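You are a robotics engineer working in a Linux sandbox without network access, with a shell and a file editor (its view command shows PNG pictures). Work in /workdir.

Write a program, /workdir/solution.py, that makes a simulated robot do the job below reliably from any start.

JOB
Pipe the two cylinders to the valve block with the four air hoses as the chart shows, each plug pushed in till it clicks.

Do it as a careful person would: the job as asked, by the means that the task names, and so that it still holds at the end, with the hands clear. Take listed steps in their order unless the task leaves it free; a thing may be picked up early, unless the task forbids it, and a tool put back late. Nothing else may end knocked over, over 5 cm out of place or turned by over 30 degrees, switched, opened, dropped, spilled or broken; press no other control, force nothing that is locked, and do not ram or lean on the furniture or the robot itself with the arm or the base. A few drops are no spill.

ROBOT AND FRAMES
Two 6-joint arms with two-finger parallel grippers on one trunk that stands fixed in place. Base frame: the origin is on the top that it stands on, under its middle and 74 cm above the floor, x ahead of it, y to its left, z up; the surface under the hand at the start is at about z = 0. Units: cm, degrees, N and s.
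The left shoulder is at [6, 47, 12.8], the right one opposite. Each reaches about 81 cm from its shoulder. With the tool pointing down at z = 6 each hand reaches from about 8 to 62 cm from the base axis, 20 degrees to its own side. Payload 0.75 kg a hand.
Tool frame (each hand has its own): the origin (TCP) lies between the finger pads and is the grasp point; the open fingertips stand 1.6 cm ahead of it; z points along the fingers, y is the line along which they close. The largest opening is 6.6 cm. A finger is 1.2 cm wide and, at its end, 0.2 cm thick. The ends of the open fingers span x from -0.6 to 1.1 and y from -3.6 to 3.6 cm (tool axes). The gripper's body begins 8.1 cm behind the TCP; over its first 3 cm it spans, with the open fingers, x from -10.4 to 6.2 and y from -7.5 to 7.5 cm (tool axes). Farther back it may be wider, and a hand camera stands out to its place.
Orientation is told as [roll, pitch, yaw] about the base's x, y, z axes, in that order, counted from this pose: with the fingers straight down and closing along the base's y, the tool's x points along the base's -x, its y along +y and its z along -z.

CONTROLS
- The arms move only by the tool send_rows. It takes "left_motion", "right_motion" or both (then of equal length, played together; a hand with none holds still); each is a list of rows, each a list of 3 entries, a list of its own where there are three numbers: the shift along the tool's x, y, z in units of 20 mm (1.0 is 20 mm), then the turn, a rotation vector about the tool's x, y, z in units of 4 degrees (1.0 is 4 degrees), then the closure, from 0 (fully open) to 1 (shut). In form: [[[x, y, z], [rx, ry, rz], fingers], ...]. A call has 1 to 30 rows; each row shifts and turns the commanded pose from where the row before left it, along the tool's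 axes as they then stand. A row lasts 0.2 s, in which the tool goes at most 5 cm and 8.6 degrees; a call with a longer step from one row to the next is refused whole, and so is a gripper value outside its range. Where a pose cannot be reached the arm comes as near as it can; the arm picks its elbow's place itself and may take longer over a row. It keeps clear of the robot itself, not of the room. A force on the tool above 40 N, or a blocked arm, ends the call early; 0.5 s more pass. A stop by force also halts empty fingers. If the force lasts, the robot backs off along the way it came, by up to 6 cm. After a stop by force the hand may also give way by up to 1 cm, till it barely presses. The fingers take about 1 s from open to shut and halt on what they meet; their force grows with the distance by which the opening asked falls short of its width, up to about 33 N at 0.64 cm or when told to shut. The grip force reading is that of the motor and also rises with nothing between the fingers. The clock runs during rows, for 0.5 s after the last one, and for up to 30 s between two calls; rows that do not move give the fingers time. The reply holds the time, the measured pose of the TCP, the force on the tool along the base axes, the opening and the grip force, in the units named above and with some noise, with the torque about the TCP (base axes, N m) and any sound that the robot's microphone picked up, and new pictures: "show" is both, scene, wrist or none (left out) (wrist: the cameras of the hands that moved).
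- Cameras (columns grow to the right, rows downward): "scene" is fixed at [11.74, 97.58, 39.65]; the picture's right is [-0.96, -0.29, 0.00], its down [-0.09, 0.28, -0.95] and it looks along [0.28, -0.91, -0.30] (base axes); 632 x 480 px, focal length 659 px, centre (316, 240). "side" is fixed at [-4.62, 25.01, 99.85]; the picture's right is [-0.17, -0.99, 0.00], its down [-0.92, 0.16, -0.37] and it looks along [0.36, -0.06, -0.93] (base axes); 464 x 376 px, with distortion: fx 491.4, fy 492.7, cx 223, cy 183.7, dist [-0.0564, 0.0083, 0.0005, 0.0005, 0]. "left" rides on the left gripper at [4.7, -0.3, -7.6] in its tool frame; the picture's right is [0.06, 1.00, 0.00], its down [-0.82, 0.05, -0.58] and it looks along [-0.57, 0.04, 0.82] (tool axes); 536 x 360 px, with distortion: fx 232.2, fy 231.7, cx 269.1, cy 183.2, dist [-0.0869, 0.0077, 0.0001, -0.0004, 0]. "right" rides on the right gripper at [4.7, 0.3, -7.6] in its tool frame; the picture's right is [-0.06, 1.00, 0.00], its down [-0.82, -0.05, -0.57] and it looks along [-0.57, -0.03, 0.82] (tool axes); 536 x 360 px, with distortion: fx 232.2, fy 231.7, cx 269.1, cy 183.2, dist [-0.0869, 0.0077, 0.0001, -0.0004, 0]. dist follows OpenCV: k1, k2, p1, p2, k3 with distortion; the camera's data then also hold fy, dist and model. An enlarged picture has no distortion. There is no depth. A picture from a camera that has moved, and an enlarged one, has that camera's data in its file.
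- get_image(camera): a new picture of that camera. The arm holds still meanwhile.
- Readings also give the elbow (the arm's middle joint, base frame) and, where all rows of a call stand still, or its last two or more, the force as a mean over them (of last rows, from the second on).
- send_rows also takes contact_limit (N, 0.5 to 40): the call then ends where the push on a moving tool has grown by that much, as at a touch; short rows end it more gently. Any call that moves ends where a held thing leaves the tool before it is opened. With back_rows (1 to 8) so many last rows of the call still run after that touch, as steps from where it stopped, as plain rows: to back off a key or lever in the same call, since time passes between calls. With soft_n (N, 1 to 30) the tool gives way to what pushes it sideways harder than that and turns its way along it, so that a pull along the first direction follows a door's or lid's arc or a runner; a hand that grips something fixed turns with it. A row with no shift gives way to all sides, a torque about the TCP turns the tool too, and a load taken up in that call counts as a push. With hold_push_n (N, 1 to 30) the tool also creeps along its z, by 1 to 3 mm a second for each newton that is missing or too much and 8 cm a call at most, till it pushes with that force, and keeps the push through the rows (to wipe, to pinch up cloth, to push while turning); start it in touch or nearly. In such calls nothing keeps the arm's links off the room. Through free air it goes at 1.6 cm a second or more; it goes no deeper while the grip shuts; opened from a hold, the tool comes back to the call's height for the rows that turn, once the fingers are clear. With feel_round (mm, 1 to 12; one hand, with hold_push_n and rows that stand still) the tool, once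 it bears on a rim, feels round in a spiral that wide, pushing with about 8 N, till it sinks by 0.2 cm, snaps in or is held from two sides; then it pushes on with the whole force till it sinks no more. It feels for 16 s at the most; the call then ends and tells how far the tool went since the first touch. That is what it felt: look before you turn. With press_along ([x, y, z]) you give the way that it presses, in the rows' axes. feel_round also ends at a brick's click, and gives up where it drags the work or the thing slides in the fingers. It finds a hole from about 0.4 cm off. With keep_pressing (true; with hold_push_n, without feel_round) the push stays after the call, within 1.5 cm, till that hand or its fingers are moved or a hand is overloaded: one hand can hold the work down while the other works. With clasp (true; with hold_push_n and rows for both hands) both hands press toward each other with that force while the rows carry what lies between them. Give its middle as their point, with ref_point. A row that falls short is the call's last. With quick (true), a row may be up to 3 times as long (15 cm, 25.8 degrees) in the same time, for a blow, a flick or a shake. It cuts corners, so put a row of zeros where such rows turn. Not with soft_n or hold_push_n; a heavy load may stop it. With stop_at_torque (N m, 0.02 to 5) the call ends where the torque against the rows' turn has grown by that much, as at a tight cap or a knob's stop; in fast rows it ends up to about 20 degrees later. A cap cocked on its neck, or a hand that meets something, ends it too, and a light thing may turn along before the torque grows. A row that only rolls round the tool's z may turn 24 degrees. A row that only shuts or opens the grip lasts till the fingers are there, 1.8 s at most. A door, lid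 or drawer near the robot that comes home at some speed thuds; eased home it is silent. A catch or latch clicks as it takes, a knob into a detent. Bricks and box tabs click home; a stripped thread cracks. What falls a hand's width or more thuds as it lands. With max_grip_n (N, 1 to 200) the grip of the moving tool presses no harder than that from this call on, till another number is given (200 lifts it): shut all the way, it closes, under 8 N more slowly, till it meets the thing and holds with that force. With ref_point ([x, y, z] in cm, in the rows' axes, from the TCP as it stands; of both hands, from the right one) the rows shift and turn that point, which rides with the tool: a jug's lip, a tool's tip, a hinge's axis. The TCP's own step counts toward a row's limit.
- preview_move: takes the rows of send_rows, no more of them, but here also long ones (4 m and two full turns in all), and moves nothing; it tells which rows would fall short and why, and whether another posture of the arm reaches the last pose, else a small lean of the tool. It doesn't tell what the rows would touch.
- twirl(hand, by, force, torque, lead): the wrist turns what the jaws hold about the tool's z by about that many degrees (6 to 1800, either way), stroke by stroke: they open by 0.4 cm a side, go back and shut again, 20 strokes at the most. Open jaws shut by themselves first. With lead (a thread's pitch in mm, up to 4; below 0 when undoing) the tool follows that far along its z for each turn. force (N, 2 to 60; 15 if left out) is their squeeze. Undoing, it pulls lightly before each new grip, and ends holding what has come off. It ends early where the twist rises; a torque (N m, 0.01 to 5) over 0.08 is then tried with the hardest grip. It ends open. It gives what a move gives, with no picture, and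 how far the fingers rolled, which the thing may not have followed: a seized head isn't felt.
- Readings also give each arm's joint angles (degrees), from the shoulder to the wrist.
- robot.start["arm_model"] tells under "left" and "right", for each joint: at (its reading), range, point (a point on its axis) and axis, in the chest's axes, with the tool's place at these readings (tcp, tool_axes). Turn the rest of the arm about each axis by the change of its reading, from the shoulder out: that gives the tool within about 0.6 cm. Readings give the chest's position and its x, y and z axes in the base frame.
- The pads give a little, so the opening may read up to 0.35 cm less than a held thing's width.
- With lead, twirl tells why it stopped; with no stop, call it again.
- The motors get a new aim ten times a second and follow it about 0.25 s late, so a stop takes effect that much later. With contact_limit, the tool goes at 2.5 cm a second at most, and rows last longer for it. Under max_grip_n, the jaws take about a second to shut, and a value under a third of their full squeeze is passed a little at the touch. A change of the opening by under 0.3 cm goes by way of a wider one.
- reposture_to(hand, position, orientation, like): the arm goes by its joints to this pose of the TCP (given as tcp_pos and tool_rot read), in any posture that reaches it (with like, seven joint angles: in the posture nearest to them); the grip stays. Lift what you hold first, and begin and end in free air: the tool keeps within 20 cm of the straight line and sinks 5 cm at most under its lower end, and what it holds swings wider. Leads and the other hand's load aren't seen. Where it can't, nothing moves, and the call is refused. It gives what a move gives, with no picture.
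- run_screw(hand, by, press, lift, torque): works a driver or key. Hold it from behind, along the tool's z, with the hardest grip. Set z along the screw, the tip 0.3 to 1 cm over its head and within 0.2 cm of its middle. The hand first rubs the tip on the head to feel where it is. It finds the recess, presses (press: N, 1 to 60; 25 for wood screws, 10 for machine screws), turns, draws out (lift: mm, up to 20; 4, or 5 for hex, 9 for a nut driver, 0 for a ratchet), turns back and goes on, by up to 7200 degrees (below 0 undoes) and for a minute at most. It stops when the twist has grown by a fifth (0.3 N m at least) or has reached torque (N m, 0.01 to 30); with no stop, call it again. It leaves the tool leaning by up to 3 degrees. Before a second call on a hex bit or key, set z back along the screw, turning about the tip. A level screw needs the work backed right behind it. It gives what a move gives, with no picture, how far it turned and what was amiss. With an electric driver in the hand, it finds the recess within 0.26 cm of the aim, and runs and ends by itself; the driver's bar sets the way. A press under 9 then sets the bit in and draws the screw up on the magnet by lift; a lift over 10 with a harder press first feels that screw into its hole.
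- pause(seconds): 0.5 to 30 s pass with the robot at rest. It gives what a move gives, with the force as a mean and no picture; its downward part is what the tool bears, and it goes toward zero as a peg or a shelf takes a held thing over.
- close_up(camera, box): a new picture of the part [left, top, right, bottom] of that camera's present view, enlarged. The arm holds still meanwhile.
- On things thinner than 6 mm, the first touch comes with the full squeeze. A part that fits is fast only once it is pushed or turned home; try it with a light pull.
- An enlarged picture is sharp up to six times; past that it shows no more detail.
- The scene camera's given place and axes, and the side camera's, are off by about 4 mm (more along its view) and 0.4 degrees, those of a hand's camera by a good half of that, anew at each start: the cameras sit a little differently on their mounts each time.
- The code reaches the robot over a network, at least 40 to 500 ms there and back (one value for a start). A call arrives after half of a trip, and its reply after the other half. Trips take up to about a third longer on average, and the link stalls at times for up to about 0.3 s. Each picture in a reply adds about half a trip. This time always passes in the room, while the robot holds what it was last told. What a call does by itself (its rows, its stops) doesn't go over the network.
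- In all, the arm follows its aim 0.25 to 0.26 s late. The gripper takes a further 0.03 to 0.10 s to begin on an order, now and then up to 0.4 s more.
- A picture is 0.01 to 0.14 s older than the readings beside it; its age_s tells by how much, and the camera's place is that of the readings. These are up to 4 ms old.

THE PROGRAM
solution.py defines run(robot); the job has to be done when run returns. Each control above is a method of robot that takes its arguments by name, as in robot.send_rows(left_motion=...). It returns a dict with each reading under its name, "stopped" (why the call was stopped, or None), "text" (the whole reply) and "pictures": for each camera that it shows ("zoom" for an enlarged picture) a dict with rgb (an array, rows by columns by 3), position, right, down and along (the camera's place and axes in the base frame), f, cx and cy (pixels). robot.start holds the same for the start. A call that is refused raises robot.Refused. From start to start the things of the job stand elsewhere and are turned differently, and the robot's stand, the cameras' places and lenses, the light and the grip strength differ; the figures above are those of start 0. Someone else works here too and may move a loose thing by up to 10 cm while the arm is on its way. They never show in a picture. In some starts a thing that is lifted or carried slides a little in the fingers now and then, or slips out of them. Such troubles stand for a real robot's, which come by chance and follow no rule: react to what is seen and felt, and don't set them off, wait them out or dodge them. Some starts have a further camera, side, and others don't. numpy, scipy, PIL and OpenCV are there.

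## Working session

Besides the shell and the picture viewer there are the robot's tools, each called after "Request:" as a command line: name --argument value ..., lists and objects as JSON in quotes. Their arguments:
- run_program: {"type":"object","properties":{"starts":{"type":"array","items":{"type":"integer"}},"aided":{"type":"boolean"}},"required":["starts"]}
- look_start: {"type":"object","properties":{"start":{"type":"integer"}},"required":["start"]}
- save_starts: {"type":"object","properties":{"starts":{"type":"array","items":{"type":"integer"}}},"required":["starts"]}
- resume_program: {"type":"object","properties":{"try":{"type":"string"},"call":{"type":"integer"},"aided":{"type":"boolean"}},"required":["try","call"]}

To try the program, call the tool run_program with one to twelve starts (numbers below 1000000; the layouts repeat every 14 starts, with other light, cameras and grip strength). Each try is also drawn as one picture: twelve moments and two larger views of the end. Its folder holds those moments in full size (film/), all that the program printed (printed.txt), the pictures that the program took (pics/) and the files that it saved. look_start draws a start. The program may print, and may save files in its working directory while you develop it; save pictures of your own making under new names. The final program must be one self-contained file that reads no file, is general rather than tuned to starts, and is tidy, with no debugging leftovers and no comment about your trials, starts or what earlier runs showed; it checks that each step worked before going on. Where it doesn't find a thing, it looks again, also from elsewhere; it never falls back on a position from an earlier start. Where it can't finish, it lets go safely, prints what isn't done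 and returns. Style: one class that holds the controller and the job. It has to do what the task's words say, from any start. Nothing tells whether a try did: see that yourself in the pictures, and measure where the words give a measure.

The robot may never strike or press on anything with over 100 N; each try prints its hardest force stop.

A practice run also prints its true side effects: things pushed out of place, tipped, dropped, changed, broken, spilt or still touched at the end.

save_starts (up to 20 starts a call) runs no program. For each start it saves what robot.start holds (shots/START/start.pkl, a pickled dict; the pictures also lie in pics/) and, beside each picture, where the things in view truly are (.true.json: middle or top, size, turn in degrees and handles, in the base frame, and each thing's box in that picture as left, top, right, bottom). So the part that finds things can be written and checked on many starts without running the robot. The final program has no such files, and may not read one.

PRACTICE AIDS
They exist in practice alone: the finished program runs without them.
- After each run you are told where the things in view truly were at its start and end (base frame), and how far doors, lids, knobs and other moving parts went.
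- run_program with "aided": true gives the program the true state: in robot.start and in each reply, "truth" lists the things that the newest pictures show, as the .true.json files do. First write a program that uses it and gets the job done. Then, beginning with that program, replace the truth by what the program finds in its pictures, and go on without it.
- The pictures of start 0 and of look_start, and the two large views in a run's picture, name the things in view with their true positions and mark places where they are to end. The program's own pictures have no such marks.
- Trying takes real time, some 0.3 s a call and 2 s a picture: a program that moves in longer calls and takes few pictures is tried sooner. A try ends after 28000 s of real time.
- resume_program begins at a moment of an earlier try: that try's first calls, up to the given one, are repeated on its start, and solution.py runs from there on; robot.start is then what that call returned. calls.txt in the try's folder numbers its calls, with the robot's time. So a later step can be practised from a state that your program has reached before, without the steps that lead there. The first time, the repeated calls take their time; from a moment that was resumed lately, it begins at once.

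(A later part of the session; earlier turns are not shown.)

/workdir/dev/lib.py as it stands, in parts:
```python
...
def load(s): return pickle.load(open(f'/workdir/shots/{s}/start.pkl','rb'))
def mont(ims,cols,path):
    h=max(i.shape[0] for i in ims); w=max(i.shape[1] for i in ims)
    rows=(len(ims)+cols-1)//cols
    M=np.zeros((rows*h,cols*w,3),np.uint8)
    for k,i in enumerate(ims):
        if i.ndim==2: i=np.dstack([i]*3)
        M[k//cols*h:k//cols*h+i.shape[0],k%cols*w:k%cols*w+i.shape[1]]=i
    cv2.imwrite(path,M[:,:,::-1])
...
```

```bash
cd /workdir/dev; cat arm.py
```

```text
import cv2
import numpy as np
from scipy.optimize import least_squares
from scipy.spatial.transform import Rotation

UP = np.array([0.0, 0.0, 1.0])

# The plate, in its own frame: the origin lies on the table under the middle of the valve row.
PORTS = {'1': (0, 5.4), '2': (0, 1.8), '3': (0, -1.8), '4': (0, -5.4),
         'LID DOWN': (5.6, 16.4), 'LID UP': (-0.8, 16.4),
         'LIFT DOWN': (5.6, -16.4), 'LIFT UP': (-0.8, -16.4)}
PORT_TOP = 4.6
FITTINGS = np.array(
    [[-5.3, 9.7, -23, 23, 0, 0.8], [-2.8, 6.3, -7.6, 7.6, 0, 3.8], [3, 6.2, -6.6, 6.6, 0, 5],
     [2.4, 3.6, -9.8, 9.8, 1.6, 2.8]]
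    + [box for y in (-16.4, 16.4) for box in ([-4, 7.6, y - 1.6, y + 1.6, 0, 3.9],
                                              [7.6, 10.2, y - 0.6, y + 0.6, 1.6, 2.8])]
    + [[x - 0.9, x + 0.9, y - 0.9, y + 0.9, 0, PORT_TOP] for x, y in PORTS.values()])
CHART_EDGE, CHART_HALF_WIDTH, CHART_HEIGHT, CHART_LEAN = 25.2, 21.0, 26.5, np.radians(27)

# The chart's eight joints, from right to left, so that the hand never passes a finished loop.
JOINTS = [('black', 'LIFT DOWN'), ('yellow', 'LIFT UP'), ('black', '4'), ('blue', '1'),
          ('red', '3'), ('yellow', '2'), ('red', 'LID UP'), ('blue', 'LID DOWN')]
TAIL_HEADING = {'black': 68, 'yellow': 63, 'red': 62, 'blue': 66}

SHOULDER = np.array([6.0, 47.0, 12.8])
UPPER_ARM, FOREARM, HAND, ELBOW_OFFSET = 30.585, 30.0, 19.97, 11.227
JOINT_LOW = np.array([-175, -104, 2, -175, -105, -175.0])
JOINT_HIGH = np.array([175, 70, 178, 175, 126, 175.0])
FLANGE = np.array([[0, 0, 1.0], [0, 1, 0], [-1, 0, 0]])
FINGERS_DOWN = np.diag([-1.0, 1.0, -1.0])
FULL_OPENING = 6.6
GRIP_ANGLE = 60
GRIP_AHEAD = 1.2
PLUG_RADIUS, PLUG_HALF = 0.65, 2.2


def unit(v):
    return np.asarray(v, float) / np.linalg.norm(v)


def turn(axis, degrees):
    return Rotation.from_rotvec(np.asarray(axis, float) * np.radians(degrees)).as_matrix()


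def spin(axis, degrees):
    """Rotation about base axis 0, 1 or 2."""
    c, s = np.cos(np.radians(degrees)), np.sin(np.radians(degrees))
    i, j = (axis + 1) % 3, (axis + 2) % 3
    m = np.eye(3)
    m[i, i], m[i, j], m[j, i], m[j, j] = c, -s, s, c
    return m


def turn_between(a, b):
    """Rotation vector in degrees, about the axes of a, that turns a into b."""
    return Rotation.from_matrix(a.T @ b).as_rotvec(degrees=True)


def level(degrees):
    return spin(2, degrees)[:, 0]


def forward(q):
    base = spin(2, -q[0])
    elbow = SHOULDER + (base @ spin(1, q[1] + ELBOW_OFFSET))[:, 2] * UPPER_ARM
    fore = base @ spin(1, q[1] + q[2] - 90)
    axes = fore @ spin(0, -q[3]) @ spin(1, q[4]) @ spin(0, -q[5]) @ FLANGE
    return elbow + fore[:, 0] * FOREARM + axes[:, 2] * HAND, axes


def inverse(place, axes):
    """Joint angles with the wrist bent forward, or None where the pose is not within easy reach."""
    wrist = place - axes[:, 2] * HAND - SHOULDER
    far = np.linalg.norm(wrist)
    if not 14 < far < UPPER_ARM + FOREARM - 0.5 or np.hypot(*wrist[:2]) < 12:
        return None
    swing = np.degrees(np.arctan2(wrist[1], wrist[0]))
    rise = np.degrees(np.arcsin(wrist[2] / far))
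    upper = np.degrees(np.arccos((UPPER_ARM ** 2 + far ** 2 - FOREARM ** 2) / (2 * UPPER_ARM * far)))
    lower = np.degrees(np.arccos((FOREARM ** 2 + far ** 2 - UPPER_ARM ** 2) / (2 * FOREARM * far)))
    lift = 90 - rise - upper - ELBOW_OFFSET
    m = (spin(2, swing) @ spin(1, lower - rise)).T @ axes @ FLANGE.T
    q = np.array([-swing, lift, lower - rise + 90 - lift, -np.degrees(np.arctan2(m[1, 0], -m[2, 0])),
                  np.degrees(np.arccos(np.clip(m[0, 0], -1, 1))), -np.degrees(np.arctan2(m[0, 1], m[0, 2]))])
    easy = (q > JOINT_LOW + 6).all() and (q < JOINT_HIGH - 4).all() and q[2] > 22 and q[4] > 18
    return q if easy else None


def carry_wrist(q, place):
    """The first three joints that bring the TCP to place while the wrist's joints stay as in q."""
    q = q.copy()
    for _ in range(12):
        here = forward(q)[0]
        miss = place - here
        if miss @ miss < 1e-3:
            break
        slope = np.array([(forward(q + d)[0] - here) * 10 for d in np.eye(6)[:3] / 10]).T
        q[:3] += np.clip(np.linalg.solve(slope.T @ slope + 1e-4 * np.eye(3), slope.T @ miss), -10, 10)
    return q


def grip_axes(along, across, angle=GRIP_ANGLE):
    """Tool axes that hold a plug pointing along, with the jaws closing across it."""
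    across = unit(across - along * (across @ along))
    third = np.cross(across, along)
    c, s = np.cos(np.radians(angle)), np.sin(np.radians(angle))
    return np.array([along * s + third * c, across, along * c - third * s]).T


def lattice(x, y, z, counts):
    spans = [np.linspace(*span, n) for span, n in zip((x, y, z), counts)]
    return np.array(np.meshgrid(*spans)).reshape(3, -1).T


HAND_BODY = np.vstack([lattice((-2.2, 2.4), (-7.5, 7.5), (-10.8, -8.1), (3, 9, 2)),
                       lattice((4, 6.2), (-1.2, 1.2), (-9.6, -7.5), (2, 2, 2)),
                       lattice((-10.4, -4), (-2.3, 2.3), (-12.5, -8.6), (4, 3, 2)),
                       lattice((-2.7, 2.7), (-3, 3), (-21, -13), (2, 2, 3))])
FINGER_SECTIONS = ((1.6, -0.6, 0.6, 0, 0.2), (0.4, -0.8, 0.95, 0, 0.8), (-1, -1.1, 1.4, 0.1, 1.4),
                   (-2.5, -1.4, 1.9, 0.3, 2), (-4, -1.8, 2.3, 0.5, 2.4), (-5.5, -2, 2.6, 0.7, 2.6),
                   (-7, -1.5, 1.5, 0.8, 2.6))


def finger_points(opening):
    return np.array([[x, side * (opening / 2 + y), z] for z, x0, x1, y0, y1 in FINGER_SECTIONS
                     for side in (-1, 1) for x in (x0, x1) for y in (y0, y1)])


class Arm:
    def __init__(self, robot):
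        self.robot = robot
        self.now = robot.start
        self.closure = 0.0
        self.origin = np.array([23.0, 15.0, 0.0])
        self.plate_axes = np.eye(3)
        self.seated = {}

    # Moving

    def call(self, name, **arguments):
        reply = getattr(self.robot, name)(**arguments)
        if 'left_tcp_pos' in reply:
            self.now = reply
        return reply

    def pose(self, hand='left'):
        axes = Rotation.from_euler('xyz', self.now[hand + '_tool_rot'], degrees=True).as_matrix()
        return np.array(self.now[hand + '_tcp_pos']), axes @ FINGERS_DOWN

    def follow(self, poses, hand='left', **options):
        place, axes = self.pose(hand)
        closure = self.closure if hand == 'left' else 0.0
        rows = []
        for next_place, next_axes in poses:
            rows.append([(axes.T @ (next_place - place) / 2).tolist(),
                         (turn_between(axes, next_axes) / 4).tolist(), closure])
            place, axes = next_place, next_axes
        for first in range(0, len(rows), 30):
            reply = self.call('send_rows', **{hand + '_motion': rows[first:first + 30]}, **options)
            if reply['stopped']:
                break
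        return reply

    def line(self, place, axes=None, step=3.0, hand='left', **options):
        start, start_axes = self.pose(hand)
        twist = np.zeros(3) if axes is None else turn_between(start_axes, axes)
        count = int(np.ceil(max(1, np.linalg.norm(place - start) / step, np.linalg.norm(twist) / 7)))
        parts = np.arange(1, count + 1) / count
        return self.follow([(start + (place - start) * t, start_axes @ turn(twist, t)) for t in parts],
                           hand, **options)

    def shift(self, by, **options):
        return self.line(self.pose()[0] + by, **options)

    def grip(self, opening):
        self.closure = 1 - opening / FULL_OPENING
        return self.follow([self.pose()])

    def force(self):
        return np.array(self.now['left_ft_force'])

    def settle(self, place, tries=5):
        """Creeps onto a place. The force reading shows how far the command has run ahead of the tool."""
        for _ in range(tries):
            miss = place - self.pose()[0]
            if np.hypot(*miss[:2]) < 0.06 and abs(miss[2]) < 0.12 and np.hypot(*self.force()[:2]) < 2.5:
                break
            self.shift(miss * 1.1 + self.force() * [0.06, 0.06, 0], step=1.0)

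    def leg(self, start, end, arches):
        """Poses between two postures: the wrist's joints turn evenly, the TCP runs straight or in an arch."""
        first, last = forward(start)[0], forward(end)[0]
        best = None
        for arch in arches:
            postures = [carry_wrist(start + (end - start) * t,
                                    first + (last - first) * t + UP * arch * min(1, 4 * t, 4 - 4 * t))
                        for t in np.linspace(0, 1, 25)[1:]]
            poses = [forward(q) for q in postures]
            free = min(min(self.room(*pose, 3)) for pose in poses[1:-2])
            if not all((q > JOINT_LOW).all() and (q < JOINT_HIGH).all() for q in postures):
                free -= 10
            if best is None or free > best[0] + 0.3:
                best = free, poses
            if free > 2:
                break
        self.note('leg', round(best[0], 1), end.round())
        return best[1]

    def travel(self, *goals, arches=(0, 4, 8, 14), step=3.0):
        posture = np.array(self.now['left_joint angles'])[[0, 1, 3, 4, 5, 6]]
        path = [forward(posture)]
        for goal in goals:
            end = inverse(*goal)
            path += self.leg(posture, end, arches)
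            posture = end
        rows, last = [], path[0]
        for (a, a_axes), (b, b_axes) in zip(path, path[1:]):
            twist = turn_between(a_axes, b_axes)
            for t in np.arange(1, 13) / 12:
                pose = a + (b - a) * t, a_axes @ turn(twist, t)
                if np.linalg.norm(pose[0] - last[0]) > step or np.linalg.norm(turn_between(last[1], pose[1])) > 6.5:
                    rows.append(pose)
                    last = pose
        return self.follow(rows + [goals[-1]])

    def note(self, *words):
        pass

    # Room to move

    def on_plate(self, x, y, z=0.0):
        return self.origin + self.plate_axes @ [x, y, z]

    def port(self, name):
        return self.on_plate(*PORTS[name], PORT_TOP)

    def clearance(self, points):
        """Distance of each point from the fittings, the chart and the robot's own post and base."""
        local = (points - self.origin) @ self.plate_axes
        boxes = np.vstack([FITTINGS] + [[x - 0.7, x + 0.7, y - 0.7, y + 0.7, PORT_TOP, 9]
                                        for x, y in (PORTS[name] for name in self.seated)])
        out = np.maximum(boxes[:, 0::2] - local[:, None], local[:, None] - boxes[:, 1::2])
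        fittings = (np.linalg.norm(np.maximum(out, 0), axis=2) + np.minimum(out.max(2), 0)).min(1)
        face = (CHART_EDGE - local[:, 0]) * np.cos(CHART_LEAN) + local[:, 2] * np.sin(CHART_LEAN)
        chart = np.maximum.reduce([face, abs(local[:, 1]) - CHART_HALF_WIDTH, local[:, 2] - CHART_HEIGHT])
        post = np.hypot(points[:, 0], points[:, 1]) - 6
        base = np.hypot(*(points - SHOULDER)[:, :2].T) - np.where(points[:, 2] < 10, 11, 7)
        return np.minimum.reduce([fittings, chart, post, base])

    def room(self, place, axes, opening):
        body = place + HAND_BODY @ axes.T
        fingers = place + finger_points(opening) @ axes.T
        return min(self.clearance(body).min(), body[:, 2].min()), self.clearance(fingers).min()

    def plan_grasp(self, centre, along):
        """The best way to take a plug, as (cost, place, axes, opening, skew), or None."""
        best = None
        for skew in (0, 12, -12, 22, -22, 32, -32, 42, -42):
            opening = 2.8 + abs(skew) * 0.02
            aim = spin(2, skew) @ along
            for angle in (60, 65, 56):
                for lean in (0, 8, -8):
                    axes = turn(aim, lean) @ grip_axes(aim, np.cross(-UP, aim), angle)
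                    place = centre - along * 0.15 - axes[:, 2] * GRIP_AHEAD
                    cost = abs(angle - 60) * 0.15 + abs(lean) * 0.12 + abs(skew) * 0.1
                    if best and cost > best[0]:
                        continue
                    if inverse(place, axes) is None or inverse(place + UP * 7, axes) is None:
                        continue
                    body, fingers = self.room(place, axes, opening)
                    cost += 3 * max(0, 1.4 - body) + 3 * max(0, 0.8 - fingers)
                    if body > 0.5 and fingers > -0.1 and (best is None or cost < best[0]):
                        best = cost, place, axes, opening, skew
        return best

    def plan_entry(self, name, held_place, held_along):
        """The tool's axes for pushing the held plug straight down into a port, or None."""
        best = None
        wanted = -100 if name.startswith('LID') else -25
        for heading in range(-120, 46, 5):
            axes = grip_axes(-UP, np.cross(level(heading), -UP)) @ grip_axes(held_along, np.eye(3)[1]).T
            place = self.port(name) + UP * 1.2 - axes @ held_place
            q = inverse(place, axes)
            back = place - axes[:, 2] * 4
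            if q is None or inverse(back + UP * 9, axes) is None or inverse(back, axes) is None:
                continue
            body, fingers = self.room(place, axes, 2.4)
            behind = self.room(back, axes, 2.4)[0]
            cost = (abs(heading - wanted) * 0.02 + 2 * max(0, 2.5 - body) + 3 * max(0, 0.6 - fingers)
                    + max(0, 1.5 - behind) + 0.1 * max(0, 35 - q[4]))
            if body > 0.3 and fingers > 0 and (best is None or cost < best[0]):
                best = cost, axes, heading
        self.note('entry', name, best and best[::2])
```

```bash
cd /workdir/dev; cat aid2.py; for f in vw.py off.py t_held.py tag.py lib.py fake.py calrun.py; do echo "#### $f"; cat $f; done; ls /workdir /workdir/*/ | head -100
```

```text
import pickle
from arm import *
np.set_printoptions(precision=2,suppress=True,linewidth=160)
HELD_ALONG=np.array([np.sin(np.radians(60)),0,np.cos(np.radians(60))])
class A(Arm):
    def __init__(s,robot):
        super().__init__(robot);s.log=[];s.tag='';s.truth=robot.start.get('truth')
    def note(s,*w): print('   ',*w)
    def call(s,name,**k):
        o=super().call(name,**k);o['tag']=s.tag;o['call']=name;o['args']=k;s.log.append(o)
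        if o.get('truth') and o.get('pictures'): s.truth=o['truth']
        if name not in('close_up','get_image'):
            h='left';ex=[l[:60] for l in o['text'].split('\n') if l.startswith(('heard','the left tool went'))]
            print(len(s.log),s.tag,o['time'],o[h+'_tcp_pos'],o[h+'_tool_rot'],'F',o[h+'_ft_force'],'w',o[h+'_gripper_width'],(o['stopped'] or '')[:70],ex or '')
        return o
    def pic(s,tag,cam='left'): s.tag=tag;return s.call('get_image',camera=cam)['pictures'][cam]
    def zoom(s,tag,u,v,k):
        s.tag=tag;w,h=268/k,180/k;u=np.clip(u,w,536-w);v=np.clip(v,h,360-h)
        return s.call('close_up',camera='left',box=[int(u-w),int(v-h),int(u+w),int(v+h)])['pictures']['zoom']
    def ends(s,col):
        hs=[t for t in s.truth if t['name']==col+' air hose'];out=[]
        for t in s.truth:
            if t['name']!=col+' hose plug': continue
            P=np.array(t['centre'])
            if not hs or any(np.linalg.norm(P-o[0])<1 for o in out): continue
            E=np.array(hs[0]['corners']);e=E[np.linalg.norm(E-P,axis=1).argmin()]
            out.append((P,unit(P-e)))
        return out
    def near(s,col,P):
        E=s.ends(col) or [(np.array(t['centre']),-UP) for t in s.truth if t['name']==col+' hose plug']
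        return min(E,key=lambda e:np.linalg.norm(e[0]-P)) if E else None
    def survey(s,col):
        s.closure=0;s.tag='go'
        s.travel((s.on_plate(12,21,29),FINGERS_DOWN))
        s.pic('survey '+col);tr=s.truth;s.zoom('surveyz '+col,300,90,2);s.truth=tr
        for c in TAIL_HEADING: s.note(c,[((P-[s.origin[0],0,0]).round(1).tolist(),a.round(1).tolist()) for P,a in s.ends(c)])
        E=[(P,a) for P,a in s.ends(col) if not any(np.linalg.norm(P-s.port(n)-UP*1.2)<.8 for n in s.seated)]
        G=[(s.plan_grasp(P,a),P,a) for P,a in E];G=[g for g in G if g[0]]
        return min(G,key=lambda g:g[0][0]-.2*g[1][1]) if G else None
    def pick(s,col,g,P,a):
        _,p,R,w,skew=g;print('== pick',col,P,a,g[0],skew)
        s.closure=1-w/6.6;s.tag='go'
        s.travel((p+UP*7,R));s.pic('pre0 '+col);s.zoom('pre1 '+col,270,150,2.5)
        e=s.near(col,P);g=e and s.plan_grasp(*e)
        if not g: return False
        _,p,R,w,skew=g;s.closure=1-w/6.6
        s.line(p+UP*2.2,R);s.zoom('pre2 '+col,270,150,3);s.tag='down'
        s.line(p+UP*.7,R,step=1)
        s.shift(-UP*1.7,step=.4,contact_limit=7)
        s.closure=1;s.shift(-UP*.15);s.grip(0)
        s.shift(UP*7);s.zoom('held '+col,272,158,2.8);s.note(s.near(col,P))
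        return 1<s.now['left_gripper_width']<1.4
    def hang(s,col,n):
        s.tag='hang';p,R0=s.pose()
        def tool(yaw,tilt): return spin(2,yaw)@spin(1,-tilt)@FINGERS_DOWN
        H=s.on_plate(8,30,37) if n=='1' else s.on_plate(16,26,37)
        s.travel((s.on_plate(13,30,20),R0),(H+[-3,2,0],tool(-20,18)),(H,tool(45,22)),step=3.5)
        W=s.port(n)+level({'1':68,'LIFT DOWN':52}.get(n,44))*16;W[2]=22
        return [(W,tool(40,22))]
    def push(s,aim,rim):
        f0=s.force()[2];trace=[]
        for k in range(16):
            p=s.pose()[0];f=s.force();depth=rim-p[2]
            if f[2]>(5 if depth<.3 else 24): break
            d=(aim-p)*[1,1,0]+f*[.04,.04,0]-UP*(.25 if depth<.3 else .4)
            o=s.shift(d)
            if 'snap' in o['text']: s.shift(-UP*.2);return 'snap'
        return 'rim' if depth<.3 else 'stuck'
    def insert(s,col,n,via):
        hp=np.array([0,0,GRIP_AHEAD])+HELD_ALONG*.15
        R=s.plan_entry(n,hp,HELD_ALONG);p=s.port(n)+UP*1.2-R@hp;back=-R[:,2]*[1,1,0]
        s.tag='carry';s.travel(*via,(p+UP*(7 if via else 11)+back*2.5,R))
        s.line(p+UP*2.6+back*.5,R,step=2)
        for j in range(2):
            if j==0: s.pic(f'hover {col} {n}')
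            s.zoom(f'hplug {col} {n}',272,158,2.8);s.zoom(f'hring {col} {n}',276,(58,88)[j],3)
            tr=s.truth;s.truth=s.log[-2]['truth']
            Pc,ac=s.near(col,s.pose()[0]);tip=Pc+2.2*ac
            d=s.port(n)-tip;s.note('d',d,ac,[t.get('tilt') for t in s.truth if t.get('centre')==Pc.tolist()])
            assert np.linalg.norm(d)<6
            aim=s.pose()[0]+d;s.tag='settle';s.settle(aim+UP*(.5,.25)[j],(2,5)[j])
        s.tag='push';r=s.push(aim,aim[2]);s.note('RESULT',col,n,r)
        if r=='rim':
            s.tag='feel'
            o=s.call('send_rows',left_motion=[[[0,0,0],[0,0,0],1]]*5,hold_push_n=7,feel_round=4,press_along=(s.pose()[1].T@-UP).tolist())
            s.tag='push';r='snap' if 'snap' in o['text'] else s.push(s.pose()[0],aim[2]);s.note('RESULT',r)
        if r=='stuck':
            s.zoom(f'stuck {col} {n}',272,150,2.8);s.note(s.near(col,s.pose()[0]));s.tag='rock'
            b=unit(back);l=np.cross(UP,b)
            for d in(b,-2*b,b+l,-2*l):
                if 'snap' in s.shift(d*.6)['text']: r='snap';break
            s.note('RESULT',r)
        s.tag='ease';s.shift(s.force()*.06)
        s.zoom(f'seat {col} {n}',272,150,2.8);s.note(s.near(col,s.pose()[0]))
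        if r=='snap': s.seated[n]=col
        s.tag='off';s.grip(2.5);s.shift(-R[:,2]*4);s.pic(f'left {col} {n}');s.tag='off'
        s.shift(UP*12+back*2)
    def run(s):
        x=[t for t in s.truth if t['name'] in('plug-in relay',)][0]['centre'][0]-8.5
        s.origin=np.array([x,15,0]);print('O',s.origin)
        s.line(np.array([25,-40,25.]),FINGERS_DOWN,hand='right')
        s.travel((np.array([22,17,30.]),FINGERS_DOWN));s.pic('plate');s.zoom('platez',268,100,1.7)
        for col,n in JOINTS:
            for k in range(2):
                g=s.survey(col)
                if g and s.pick(col,*g): break
                print('NO PICK',col,g)
            else: continue
            via=s.hang(col,n) if col not in s.seated.values() else []
            s.insert(col,n,via)
        s.closure=0;s.travel((s.on_plate(-1,8,31),FINGERS_DOWN));s.pic('end');print('DONE',s.seated)
#### vw.py
from p2_see import *
from tag import pics,mont,rmat,load,pickle,glob
np.set_printoptions(precision=2,suppress=True,linewidth=170)
def mkview(p,gains):
    u,_,vt=np.linalg.svd(np.array([p['right'],p['down'],p['along']]).T)
    return SimpleNamespace(rgb=p['rgb']*gains,place=np.array(p['position'],float),axes=u@vt,focal=np.array([p['f'],p.get('fy',p['f'])]),middle=np.array([p['cx'],p['cy']]),bend=p.get('dist',np.zeros(5)))
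s0=load(0);_v=mkview(s0['pictures']['left'],1);_R=rmat(s0['left_tool_rot'])
MT=_R.T@(_v.place-s0['left_tcp_pos']);MR=_R.T@_v.axes
def gains(run): return grey_gains(next(pics(run,'^(plate|survey)',['left']))[3]['rgb'])
def draw(v,*fits,txt=''):
    im=np.clip((v.rgb/255)**.7*255,0,255).astype(np.uint8).copy()
    for f in fits:
        for h in f.hulls: cv2.polylines(im,[(h*16).astype(np.int32)],True,(0,255,0),1,cv2.LINE_AA,4)
        for e,w,m in zip(*f.dbg):
            if w>.15 and abs(m)>1.2: cv2.circle(im,tuple(map(int,e.round())),1,(255,0,255),-1)
    cv2.putText(im,txt,(3,15),0,.5,(255,0,255),2);return im
#### off.py
from vw import *
from p3_arm import *
import re
def offline(run,cls=Arm,pat='^(plate|cal)$',verbose=False):
    n=int(run.split('start')[1]);a=cls(SimpleNamespace(start=load(n%14)))
    a.note=print if verbose else lambda *w:None
    P=[p for i,o,k,p in pics(run,pat,['left'])];a.gains=grey_gains(P[0]['rgb']);br=0
    for p in P:
        v=a.view_of(p);a.sight_ports(v);br=np.maximum(br,v.rgb.max(-1))
    a.fingertips=find_fingertips(br,project(a.in_hand(v),FINGERTIPS));m=a.calibrate();print(run,len(a.sightings),round(m,2),a.calibration)
    a.chart_place, a.chart_axes = a.on_plate(CHART_EDGE, 0), a.plate_axes
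    return a
if __name__=='__main__':
    import time;ims=[]
    for r in('012_start10','012_start1','012_start4'):
        t=time.time();a=offline(r,verbose=r[-1]=='0');print(time.time()-t)
        for n,(i,o,k,p) in enumerate(pics(r,'^(plate|cal)$')):
            if n not in(0,14): continue
            v=a.view_of(p);Y,S=np.meshgrid(np.arange(24,-24,-1/14),np.arange(32,-3,-1/14))
            P=a.chart_place+np.stack([0*Y,Y,S],-1)@(a.chart_axes@spin(1,CHART_LEAN)).T
            ims.append(np.clip(sample(v.rgb,project(v,P)),0,255).astype(np.uint8))
    mont(ims,2,'/workdir/v/a.png')
#### t_held.py
from vw import *
import time
HA=np.array([np.sin(np.radians(60)),0,.5]);HP=np.array([0,0,1.2])+HA*.15
ims=[]
for r in('008_start13','011_start1','011_start10'):
    g=gains(r)
    for i,o,k,p in pics(r,'^(hplug|held|seat|stuck)'):
        v=mkview(p,g);Rt=v.axes@MR.T;v.place,v.axes=MT,MR;col=o['tag'].split()[1];t=time.time()
        f=fit_held_plug(v,col,HP,HA)
        tr=[t for t in o['truth'] if t['name']==col+' hose plug'];tr=min(tr,key=lambda t:np.linalg.norm(np.array(t['centre'])-p['position'])) if tr else {}
        print(r[-2:],i,o['tag'].ljust(24),'c',f.centre,'tip',f.centre+2.2*f.along,'ang %.1f yaw %.1f sup %.2f'%(np.degrees(np.arctan2(f.along[0],f.along[2])),np.degrees(f.along[1]),f.support),'tilt %.1f'%angle_between(Rt@f.along,-UP),tr.get('tilt'),'%.2fs'%(time.time()-t))
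        ims.append(draw(v,f,txt=f'{i}')[:,170:370])
mont(ims[::2][:32],8,'/workdir/v/a.png')
#### tag.py
import sys,re
from lib import *
def pics(run,pat,cam=None):
    L=pickle.load(open(sorted(glob.glob(f'/workdir/runs/{run}*'))[0]+'/log.pkl','rb'))
    for i,o in enumerate(L):
        if re.search(pat,o['tag']):
            for k,p in o.get('pictures',{}).items():
                if cam is None or k in cam: yield i+1,o,k,p
if __name__=='__main__':
    ims=[];a=sys.argv
    lo,hi=(map(int,a[5].split(':')) if len(a)>5 else (0,9999))
    for i,o,k,p in pics(a[1],a[2],a[3].split(',')):
        if not lo<=i<=hi: continue
        im=p['rgb'].copy()
        if k=='scene': im=im[:400,100:520].copy()
        cv2.putText(im,f"{i} {o['tag']}",(3,15),0,.55,(255,0,255),2);ims.append(im)
    mont(ims[:16],int(a[4]),'/workdir/v/a.png');print(len(ims))
#### lib.py
import numpy as np, cv2, pickle, json, glob
from scipy.spatial.transform import Rotation as Rot
from scipy.optimize import least_squares
np.set_printoptions(precision=2,suppress=True,linewidth=160)
R0=np.diag([-1.,1,-1])
def rmat(rpy): return Rot.from_euler('xyz',rpy,degrees=True).as_matrix()@R0
def rpy(R): return Rot.from_matrix(R@R0).as_euler('xyz',degrees=True)
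def rv(v): return Rot.from_rotvec(v).as_matrix()
def unit(v): v=np.asarray(v,float); return v/np.linalg.norm(v)
class Cam:
    def __init__(s,p):
        s.rgb=p.get('rgb'); s.t=np.array(p['position'],float)
        M=np.array([p['right'],p['down'],p['along']],float).T
        u,_,vt=np.linalg.svd(M); s.R=u@vt
        s.f=np.array([p['f'],p.get('fy',p['f'])]); s.c=np.array([p['cx'],p['cy']],float)
        s.d=np.array(p.get('dist',[0]*5),float)
    def dist(s,n):
        x,y=n[...,0],n[...,1]; r=x*x+y*y; k1,k2,p1,p2,k3=s.d
        g=1+r*(k1+r*(k2+r*k3))
        return np.stack([x*g+2*p1*x*y+p2*(r+2*x*x),y*g+p1*(r+2*y*y)+2*p2*x*y],-1)
    def proj(s,P,R=None,t=None):
        q=(np.asarray(P,float)-(s.t if t is None else t))@(s.R if R is None else R)
        return s.dist(q[...,:2]/q[...,2:])*s.f+s.c
    def ray(s,uv):
        m=(np.asarray(uv,float)-s.c)/s.f; n=m.copy()
        for _ in range(15): n=n+(m-s.dist(n))
        d=np.concatenate([n,np.ones(n.shape[:-1]+(1,))],-1)@s.R.T
        return d/np.linalg.norm(d,axis=-1,keepdims=True)
    def onz(s,uv,z):
        d=s.ray(uv); return s.t+d*((z-s.t[2])/d[...,2:])
def loadpic(path):
    p=json.load(open(path+'.json')); p['rgb']=cv2.imread(path+'.png')[:,:,::-1].copy(); return p
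def load(s): return pickle.load(open(f'/workdir/shots/{s}/start.pkl','rb'))
def mont(ims,cols,path):
    h=max(i.shape[0] for i in ims); w=max(i.shape[1] for i in ims)
    rows=(len(ims)+cols-1)//cols
    M=np.zeros((rows*h,cols*w,3),np.uint8)
    for k,i in enumerate(ims):
        if i.ndim==2: i=np.dstack([i]*3)
        M[k//cols*h:k//cols*h+i.shape[0],k%cols*w:k%cols*w+i.shape[1]]=i
    cv2.imwrite(path,M[:,:,::-1])
def ortho(c,z,x0=10,x1=60,y0=-25,y1=55,s=8):
    X,Y=np.meshgrid(np.arange(x1,x0,-1/s),np.arange(y1,y0,-1/s),indexing='ij')
    uv=c.proj(np.stack([X,Y,np.full_like(X,z)],-1)).astype(np.float32)
    return cv2.remap(c.rgb,uv[...,0],uv[...,1],cv2.INTER_LINEAR)
#### fake.py
# kinematic stand-in for the robot: catches programming errors before a real try
import sys,time;sys.path.insert(0,'/workdir/dev')
from arm import *
import lib,ctl,json,glob
class Fake:
    class Refused(Exception): pass
    def __init__(s,n):
        s.start=lib.load(n);s.o=dict(s.start);T=[]
        for f in glob.glob(f'/workdir/shots/{n}/pics/*.true.json'):
            j=json.load(open(f)); T+=j if isinstance(j,list) else j['things']
        s.start['truth']=s.o['truth']=T;s.o['stopped']=None;s.o['text']='heard: snap'
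    def send_rows(s,**k):
        o=s.o=dict(s.o);o['pictures']={}
        for h in('left','right'):
            p=np.array(o[h+'_tcp_pos']);R=lib.rmat(o[h+'_tool_rot']);q=np.array(o[h+'_joint angles'])[[0,1,3,4,5,6]]
            for d,r,g in k.get(h+'_motion',[]):
                assert np.linalg.norm(d)<=2.5 and np.linalg.norm(r)<=2.15,(d,r)
                p=p+R@d*2;R=R@turn(r,4);o['time']=round(o['time']+.2,1);o[h+'_gripper_width']=1.18 if g==1 else round(6.6*(1-g),2)
                Q=ctl.ik(h,p,R)
                if not Q: print('UNREACHABLE',p);continue
                q2=min(Q,key=lambda x:abs(x-q).sum())
                if abs(q2-q).max()>25: print('JUMP',q,q2)
                q=q2
            o[h+'_tcp_pos']=p.round(2).tolist();o[h+'_tool_rot']=lib.rpy(R).round(2).tolist();o[h+'_joint angles']=np.insert(q,2,0).tolist()
        return o
    def get_image(s,camera): return dict(s.o,pictures=s.start['pictures'])
    def close_up(s,camera,box): return dict(s.o,pictures={'zoom':s.start['pictures']['left']})
if __name__=='__main__':
    import aid2
    class B(aid2.A):
        def near(s,col,P): return super().near(col,P) if s.closure<1 else (s.pose()[0]+s.pose()[1][:,2]*1.2,-UP)
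    for n in map(int,sys.argv[1:]):
        t=time.time();B(Fake(n)).run();print('cpu',time.time()-t)
#### calrun.py
from aid2 import *
def views(s,n=14):
    rng=np.random.default_rng(1);C=[]
    pts=np.array([s.port(p) for p in PORTS]);ct=np.array([4.74,-.29,-7.56])
    right=unit([.06,1,0]);along=unit([-.57,.04,.82]);down=np.cross(along,right)
    while len(C)<300:
        R=spin(2,rng.uniform(-120,60))@spin(1,-rng.uniform(-10,62))@spin(0,rng.uniform(-20,20))@FINGERS_DOWN
        aim=R@unit(along-down*.45);cam=s.on_plate(2,rng.uniform(-6,6),4.6)-aim*rng.uniform(22,34);p=cam-R@ct
        q=inverse(p,R)
        if q is None or p[2]<19 or min(s.room(p,R,6.6))<7: continue
        L=(pts-cam)@R;u=L@right/(L@along);v=L@down/(L@along)
        if ((abs(u)<1.1)&(v>-.75)&(v<-.2)).sum()>=6: C.append((q,p,R))
    out=[C[0]]
    while len(out)<n: out.append(max(C,key=lambda c:min(np.linalg.norm(c[0]-o[0]) for o in out)))
    return sorted(out,key=lambda c:c[0][5])
class X(A):
    def run(s):
        x=[t for t in s.truth if t['name'] in('plug-in relay',)][0]['centre'][0]-8.5
        s.origin=np.array([x,15,0]);print('O',s.origin)
        s.line(np.array([25,-40,25.]),FINGERS_DOWN,hand='right')
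        s.travel((np.array([22,17,30.]),FINGERS_DOWN));s.pic('plate')
        for q,p,R in views(s): s.tag='go';s.travel((p,R),step=4);s.pic('cal')
        s.travel((s.on_plate(12,21,29),FINGERS_DOWN));s.pic('survey');s.zoom('surveyz',300,120,3)
        a=unit([-.3,-1,0]);R=grip_axes(a,np.cross(-UP,a));R=turn(R[:,1],25)@R
        for hd,p in((20,(12,27,9)),(-20,(14,24,8))):
            R=grip_axes(-UP,np.cross(level(hd),-UP),50)
            if inverse(s.on_plate(*p),R) is not None: s.travel((s.on_plate(*p)+UP*5,R));s.pic('corner');s.zoom('cornerz',268,90,3)
if __name__=='__main__':
    from fake import Fake
    for n in(1,10,4): X(Fake(n)).run()
/workdir:
dev
pics
runs
shots
solution.py
start0
v

/workdir/dev/:
__pycache__
a.py
aid2.py
aided.py
arm.py
ba0.py
cal.pkl
calrun.py
ctl.py
design.py
fake.py
fric.py
lib.py
mont.py
off.py
p1_geo.py
p2_see.py
p3_arm.py
plan.py
ring0.py
servo0.py
show.py
t_held.py
t_tip.py
tag.py
vw.py

/workdir/pics/:

/workdir/runs/:
002_start0
003_start7
004_start7
005_start7
006_start7
007_start13
007_start7
008_start13
009_start13
010_start13
011_start1
011_start10
012_start1
012_start10
012_start4
013_start0
013_start10

/workdir/shots/:
0
1
10
11
12
13
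14
15
16
17
18
19
2
3
4
5
6
7
8
9

/workdir/start0/:
pics

/workdir/v/:
a.png
b.png
left_a.png
left_b.png
right_a.png
right_b.png
scene_a.png
scene_b.png
side_a.png
side_b.png
```

View /workdir/start0/pics/000_scene.png

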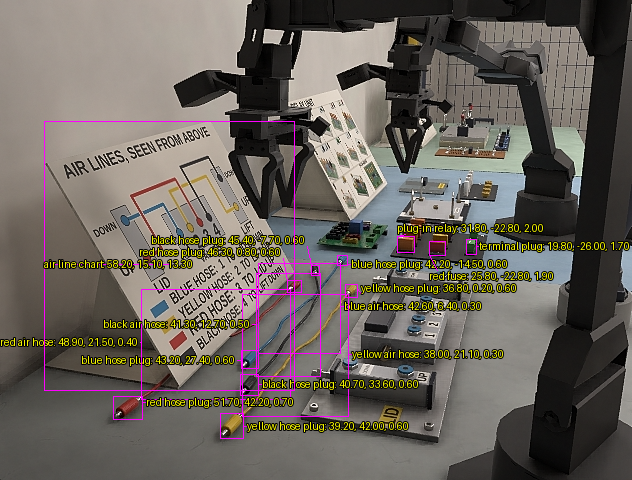

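View /workdir/start0/pics/000_side.png

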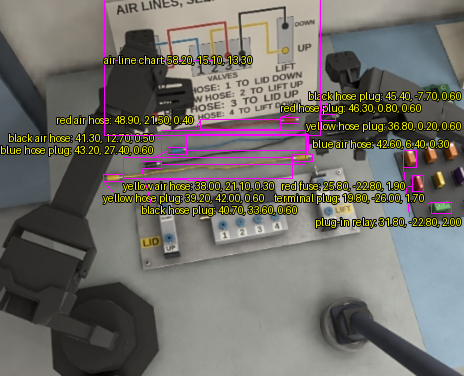

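```bash
cd /workdir; ls runs/011_start10 runs/011_start10/film | head -40; grep -v -E '^[0-9]+ (go|settle|carry|off|down|hang|push) ' runs/011_start1/printed.txt | cut -c1-220 | head -120
```

```text
runs/011_start10:
calls.txt
film
film.png
log.pkl
pics
printed.txt
solution.py

runs/011_start10/film:
00_0s.png
01_28s.png
02_44s.png
03_76s.png
04_97s.png
05_139s.png
06_165s.png
07_224s.png
08_266s.png
09_330s.png
10_392s.png
11_469s.png
O [18.3 15.   0. ]
1  1.9 [26.98, 35.55, 30.82] [0.3, 0.6, 0.0] F [-0.2, -0.2, 1.4] w 6.62  
    leg 11.6 [ 62.  -2.  79.  -0. 103.  62.]
2  4.1 [21.95, 17.25, 29.73] [0.8, 0.0, -0.1] F [-1.4, 4.1, -2.9] w 6.62  
    leg 13.8 [ 24. -16.  95.  -0. 101.  24.]
    black [([22.2, 41.7, 0.7], [0.0, 1.0, 0.0]), ([15.3, 0.9, 0.7], [-0.0, -1.0, 0.0])]
    yellow [([13.0, 26.7, 0.6], [-0.0, 1.0, 0.0]), ([14.1, -15.3, 0.6], [0.0, -1.0, 0.0])]
    red [([23.4, 35.4, 0.6], [0.0, 1.0, 0.0]), ([23.1, -6.5, 0.6], [0.0, -1.0, 0.0])]
    blue [([17.1, 28.4, 0.6], [0.0, 1.0, 0.0]), ([18.3, -13.5, 0.6], [-0.0, -1.0, 0.0])]
== pick black [40.5 41.7  0.7] [0. 1. 0.] 2.16 -12
    leg 6.0 [ 27.   5. 118. -35.  63. -55.]
11 pre1 black 13.8 [40.29, 41.07, 3.9] [9.1, 29.7, -97.9] F [0.8, -1.1, 1.9] w 3.01  
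    (array([40.8, 42.1,  7. ]), array([0.21, 0.98, 0.  ]))
    leg 5.5 [ 28. -21. 122. -31.  83. -67.]
    leg 9.2 [  6. -25.  88.   4.  99. -13.]
    leg 10.0 [ 26. -15.  81. -22. 105.  64.]
    entry LIFT DOWN (np.float64(1.2413711788293396), -35)
    leg 12.6 [ 62.  21.  66. -22.  97.  99.]
    leg 2.1 [ 88.  12. 113. -81.  45. 111.]
    d [ 1.51  1.59 -2.7 ] [ 0.04 -0.04 -1.  ] [4]
    d [ 0.01 -0.11 -0.1 ] [ 0.04 -0.04 -1.  ] [4]
    RESULT black LIFT DOWN snap
46 ease 56.0 [24.16, 0.87, 6.47] [-2.9, -62.2, -32.9] F [5.2, -8.9, 4.6] w 1.12  
    (array([23.8, -1.3,  5.9]), array([ 0.03, -0.03, -1.  ]))
    leg 3.7 [ 24. -16.  95.  -0. 101.  24.]
    black [([5.6, -1.4, 5.9], [0.0, -0.0, -1.0]), ([19.2, 22.2, 0.7], [0.1, 1.0, 0.0])]
    yellow [([13.0, 26.7, 0.6], [-0.0, 1.0, 0.0]), ([14.1, -15.3, 0.6], [0.0, -1.0, 0.0])]
    red [([23.4, 35.4, 0.6], [0.0, 1.0, 0.0]), ([23.1, -6.5, 0.6], [0.0, -1.0, 0.0])]
    blue [([16.5, 34.4, 0.7], [0.0, 1.0, 0.0]), ([18.2, -7.5, 0.7], [0.1, -1.0, 0.0])]
== pick yellow [31.3 26.7  0.6] [-0.05  1.    0.  ] 0.0 0
    leg 6.6 [ 50.  16. 102. -18.  87. -32.]
58 pre1 yellow 70.5 [31.67, 25.7, 4.14] [0.4, 29.8, -87.2] F [0.5, -1.1, 1.3] w 2.83  
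    (array([31.4, 27.2,  7. ]), array([0.  , 1.  , 0.05]))
    leg 5.0 [ 25. -12. 115. -27.  94. -60.]
    leg 9.8 [  6. -25.  88.   4.  99. -13.]
    leg 10.0 [ 26. -15.  81. -22. 105.  64.]
    entry LIFT UP (np.float64(4.903645062983424), -60)
    leg 12.3 [ 68.  19.  68. -21.  99. 106.]
    leg 1.3 [  88.    3.  126. -103.   24.  119.]
    d [ 1.8   0.79 -2.2 ] [ 0.   -0.04 -1.  ] [3]
    d [-0.2  -0.21 -0.1 ] [ 0.   -0.04 -1.  ] [2]
    RESULT yellow LIFT UP rim
88 feel 117.0 [18.52, 0.73, 6.98] [-1.1, -62.6, -59.8] F [1.3, -0.7, 0.0] w 1.15 stopped in row 5 (left hand): it sank and bears again, or is held from ['the left tool went since the first touch: [-0.01, 0.09, -0.5']
    RESULT snap
94 ease 122.6 [18.58, 0.79, 6.81] [-1.4, -64.5, -59.4] F [2.8, -9.9, 1.6] w 1.15  
    (array([17.5, -1.3,  5.9]), array([ 0.04, -0.04, -1.  ]))
    leg 5.7 [ 24. -16.  95.  -0. 101.  24.]
    black [([5.6, -1.4, 5.9], [0.0, 0.0, -1.0]), ([19.2, 22.2, 0.7], [0.1, 1.0, 0.0])]
    yellow [([-0.8, -1.4, 5.9], [0.0, -0.0, -1.0]), ([18.0, 23.9, 0.7], [0.3, 0.9, 0.0])]
    red [([23.4, 35.4, 0.6], [0.0, 1.0, 0.0]), ([23.1, -6.5, 0.6], [0.0, -1.0, 0.0])]
    blue [([16.7, 34.4, 0.7], [0.0, 1.0, 0.0]), ([18.1, -7.5, 0.7], [0.0, -1.0, 0.0])]
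== pick black [37.5 22.2  0.7] [0.1 1.  0. ] 0.0 0
    leg 7.0 [ 49.  27.  85. -21.  90. -42.]
106 pre1 black 137.8 [37.81, 21.17, 4.19] [0.2, 29.5, -95.9] F [0.4, -0.7, 1.3] w 2.76  
    (array([37.7, 22.5,  6.6]), array([0.16, 0.99, 0.  ]))
    entry 4 (0.0, -25)
    leg 3.6 [102.  -4. 125. -69.  65. 113.]
    d [ 1.59  1.61 -2.41] [ 0.05 -0.05 -1.  ] [4]
    d [-0.11 -0.09 -0.21] [ 0.05 -0.05 -1.  ] [4]
    RESULT black 4 rim
132 feel 177.5 [18.48, 11.86, 6.7] [-3.5, -61.9, -23.3] F [0.3, -1.7, -0.4] w 1.16 stopped in row 5 (left hand): it sank and bears again, or is held from ['the left tool went since the first touch: [-0.01, 0.06, -0.6', '
    RESULT snap
133 ease 178.4 [18.48, 11.87, 6.7] [-3.5, -61.9, -23.2] F [-0.2, 2.8, 0.9] w 1.16  
    (array([18.2,  9.7,  5.9]), array([ 0.04, -0.08, -1.  ]))
    leg 6.9 [ 24. -16.  95.  -0. 101.  24.]
    black [([5.6, -1.4, 5.9], [-0.5, 0.2, -0.8]), ([0.0, 9.7, 5.9], [0.0, -0.0, -1.0])]
    yellow [([-0.8, -1.4, 5.9], [0.0, -0.0, -1.0]), ([17.9, 24.1, 0.7], [0.2, 1.0, 0.0])]
    red [([23.4, 35.4, 0.6], [0.0, 1.0, 0.0]), ([23.1, -6.5, 0.6], [0.0, -1.0, 0.0])]
    blue [([16.7, 34.4, 0.7], [0.0, 1.0, 0.0]), ([18.1, -7.5, 0.7], [0.0, -1.0, 0.0])]
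== pick blue [35.  34.4  0.7] [0. 1. 0.] 0.0 0
    leg 7.6 [ 39.  11. 110. -23.  80. -43.]
145 pre1 blue 192.9 [34.99, 33.64, 3.9] [-0.4, 29.9, -90.4] F [0.0, -0.6, 2.2] w 2.77  
    (array([35.2, 34.8,  6.9]), array([0., 1., 0.]))
    leg 6.7 [ 26. -13. 115. -27.  93. -62.]
Traceback (most recent call last):
  File "solution.py", line 5, in run
    try: c.run()
         ~~~~~^^
  File "/workdir/dev/aid2.py", line 109, in run
    via=s.hang(col,n) if col not in s.seated.values() else []
        ~~~~~~^^^^^^^
  File "/workdir/dev/aid2.py", line 57, in hang
    s.travel((s.on_plate(13,30,20),R0),(H+[-3,2,0],tool(-20,18)),(H,tool(45,22)),step=3.5)
    ~~~~~~~~^^^^^^^^^^^^^^^^^^^^^^^^^^^^^^^^^^^^^^^^^^^^^^^^^^^^^^^^^^^^^^^^^^^^^^^^^^^^^^
  File "/workdir/dev/arm.py", line 215, in travel
    path += self.leg(posture, end, arches)
            ~~~~~~~~^^^^^^^^^^^^^^^^^^^^^^
  File "/workdir/dev/arm.py", line 193, in leg
    first, last = forward(start)[0], forward(end)[0]
                                     ~~~~~~~^^^^^
  File "/workdir/dev/arm.py", line 65, in forward
    base = spin(2, -q[0])
                    ~^^^
TypeError: 'NoneType' object is not subscriptable
```

```bash
cd /workdir/dev; cat > lay.py <<'EOF'
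from lib import *
import sys
def things(n):
    T=[]
    for f in sorted(glob.glob(f'/workdir/shots/{n}/pics/*.true.json')):
        j=json.load(open(f)); T+=j if isinstance(j,list) else j['things']
    return T
if __name__=='__main__':
    T=things(0);seen=set()
    for t in T:
        if t['name'] not in seen: seen.add(t['name']);print({k:v for k,v in t.items() if k not in('box',)})
    ims=[]
    for n in range(14):
        im=load(n)['pictures']['scene']['rgb'][200:470,20:460].copy();cv2.putText(im,str(n),(3,20),0,.7,(255,0,255),2);ims.append(im)
    mont(ims,4,'/workdir/v/a.png')
EOF
python lay.py
```

```text
{'name': 'blue air hose', 'centre': [42.6, 6.4, 0.3], 'corners': [[42.2, -12.6, 0.6], [42.2, -12.6, 0.6], [43.2, 25.4, 0.6], [43.2, 25.4, 0.6]], 'top_z': 0.6}
{'name': 'blue hose plug', 'centre': [43.2, 27.4, 0.6], 'size': [1.3, 1.3, 4.4], 'yaw': 179.0, 'tilt': 90, 'foot_top_z': [-0.1, 1.4]}
{'name': 'yellow air hose', 'centre': [38.0, 21.1, 0.3], 'corners': [[36.9, 2.1, 0.6], [36.9, 2.1, 0.6], [39.0, 40.1, 0.6], [39.0, 40.1, 0.6]], 'top_z': 0.6}
{'name': 'yellow hose plug', 'centre': [39.2, 42.0, 0.6], 'size': [1.3, 1.3, 4.4], 'yaw': -4.0, 'tilt': 90, 'foot_top_z': [-0.1, 1.4]}
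{'name': 'red air hose', 'centre': [48.9, 21.5, 0.4], 'corners': [[46.5, 2.8, 0.6], [46.5, 2.8, 0.6], [51.5, 40.3, 0.7], [51.5, 40.3, 0.7]], 'top_z': 0.7}
{'name': 'red hose plug', 'centre': [51.7, 42.2, 0.7], 'size': [1.3, 1.3, 4.4], 'yaw': -12.0, 'tilt': 89, 'foot_top_z': [-0.1, 1.4]}
{'name': 'black air hose', 'centre': [41.3, 12.7, 0.5], 'corners': [[40.7, 31.6, 0.6], [44.7, -5.8, 0.6], [44.7, -5.8, 0.6], [40.7, 31.6, 0.6]], 'top_z': 1.0}
{'name': 'black hose plug', 'centre': [40.7, 33.6, 0.6], 'size': [1.3, 1.3, 4.4], 'yaw': -180.0, 'tilt': 90, 'foot_top_z': [-0.3, 1.6]}
{'name': 'air line chart', 'centre': [58.2, 15.1, 13.3], 'size': [42.0, 19.3, 26.5], 'yaw': -90.0, 'tilt': 0, 'foot_top_z': [0.0, 26.5]}
{'name': 'plug-in relay', 'centre': [31.8, -22.8, 2.0], 'size': [1.3, 2.9, 3.0], 'yaw': -90.0, 'tilt': 0, 'foot_top_z': [0.5, 3.5]}
{'name': 'red fuse', 'centre': [25.8, -22.8, 1.9], 'size': [0.9, 2.9, 2.7], 'yaw': -90.0, 'tilt': 0, 'foot_top_z': [0.5, 3.2]}
{'name': 'terminal plug', 'centre': [19.8, -26.0, 1.7], 'size': [3.2, 1.5, 2.4], 'yaw': -90.0, 'tilt': 0, 'foot_top_z': [0.5, 2.9]}
```

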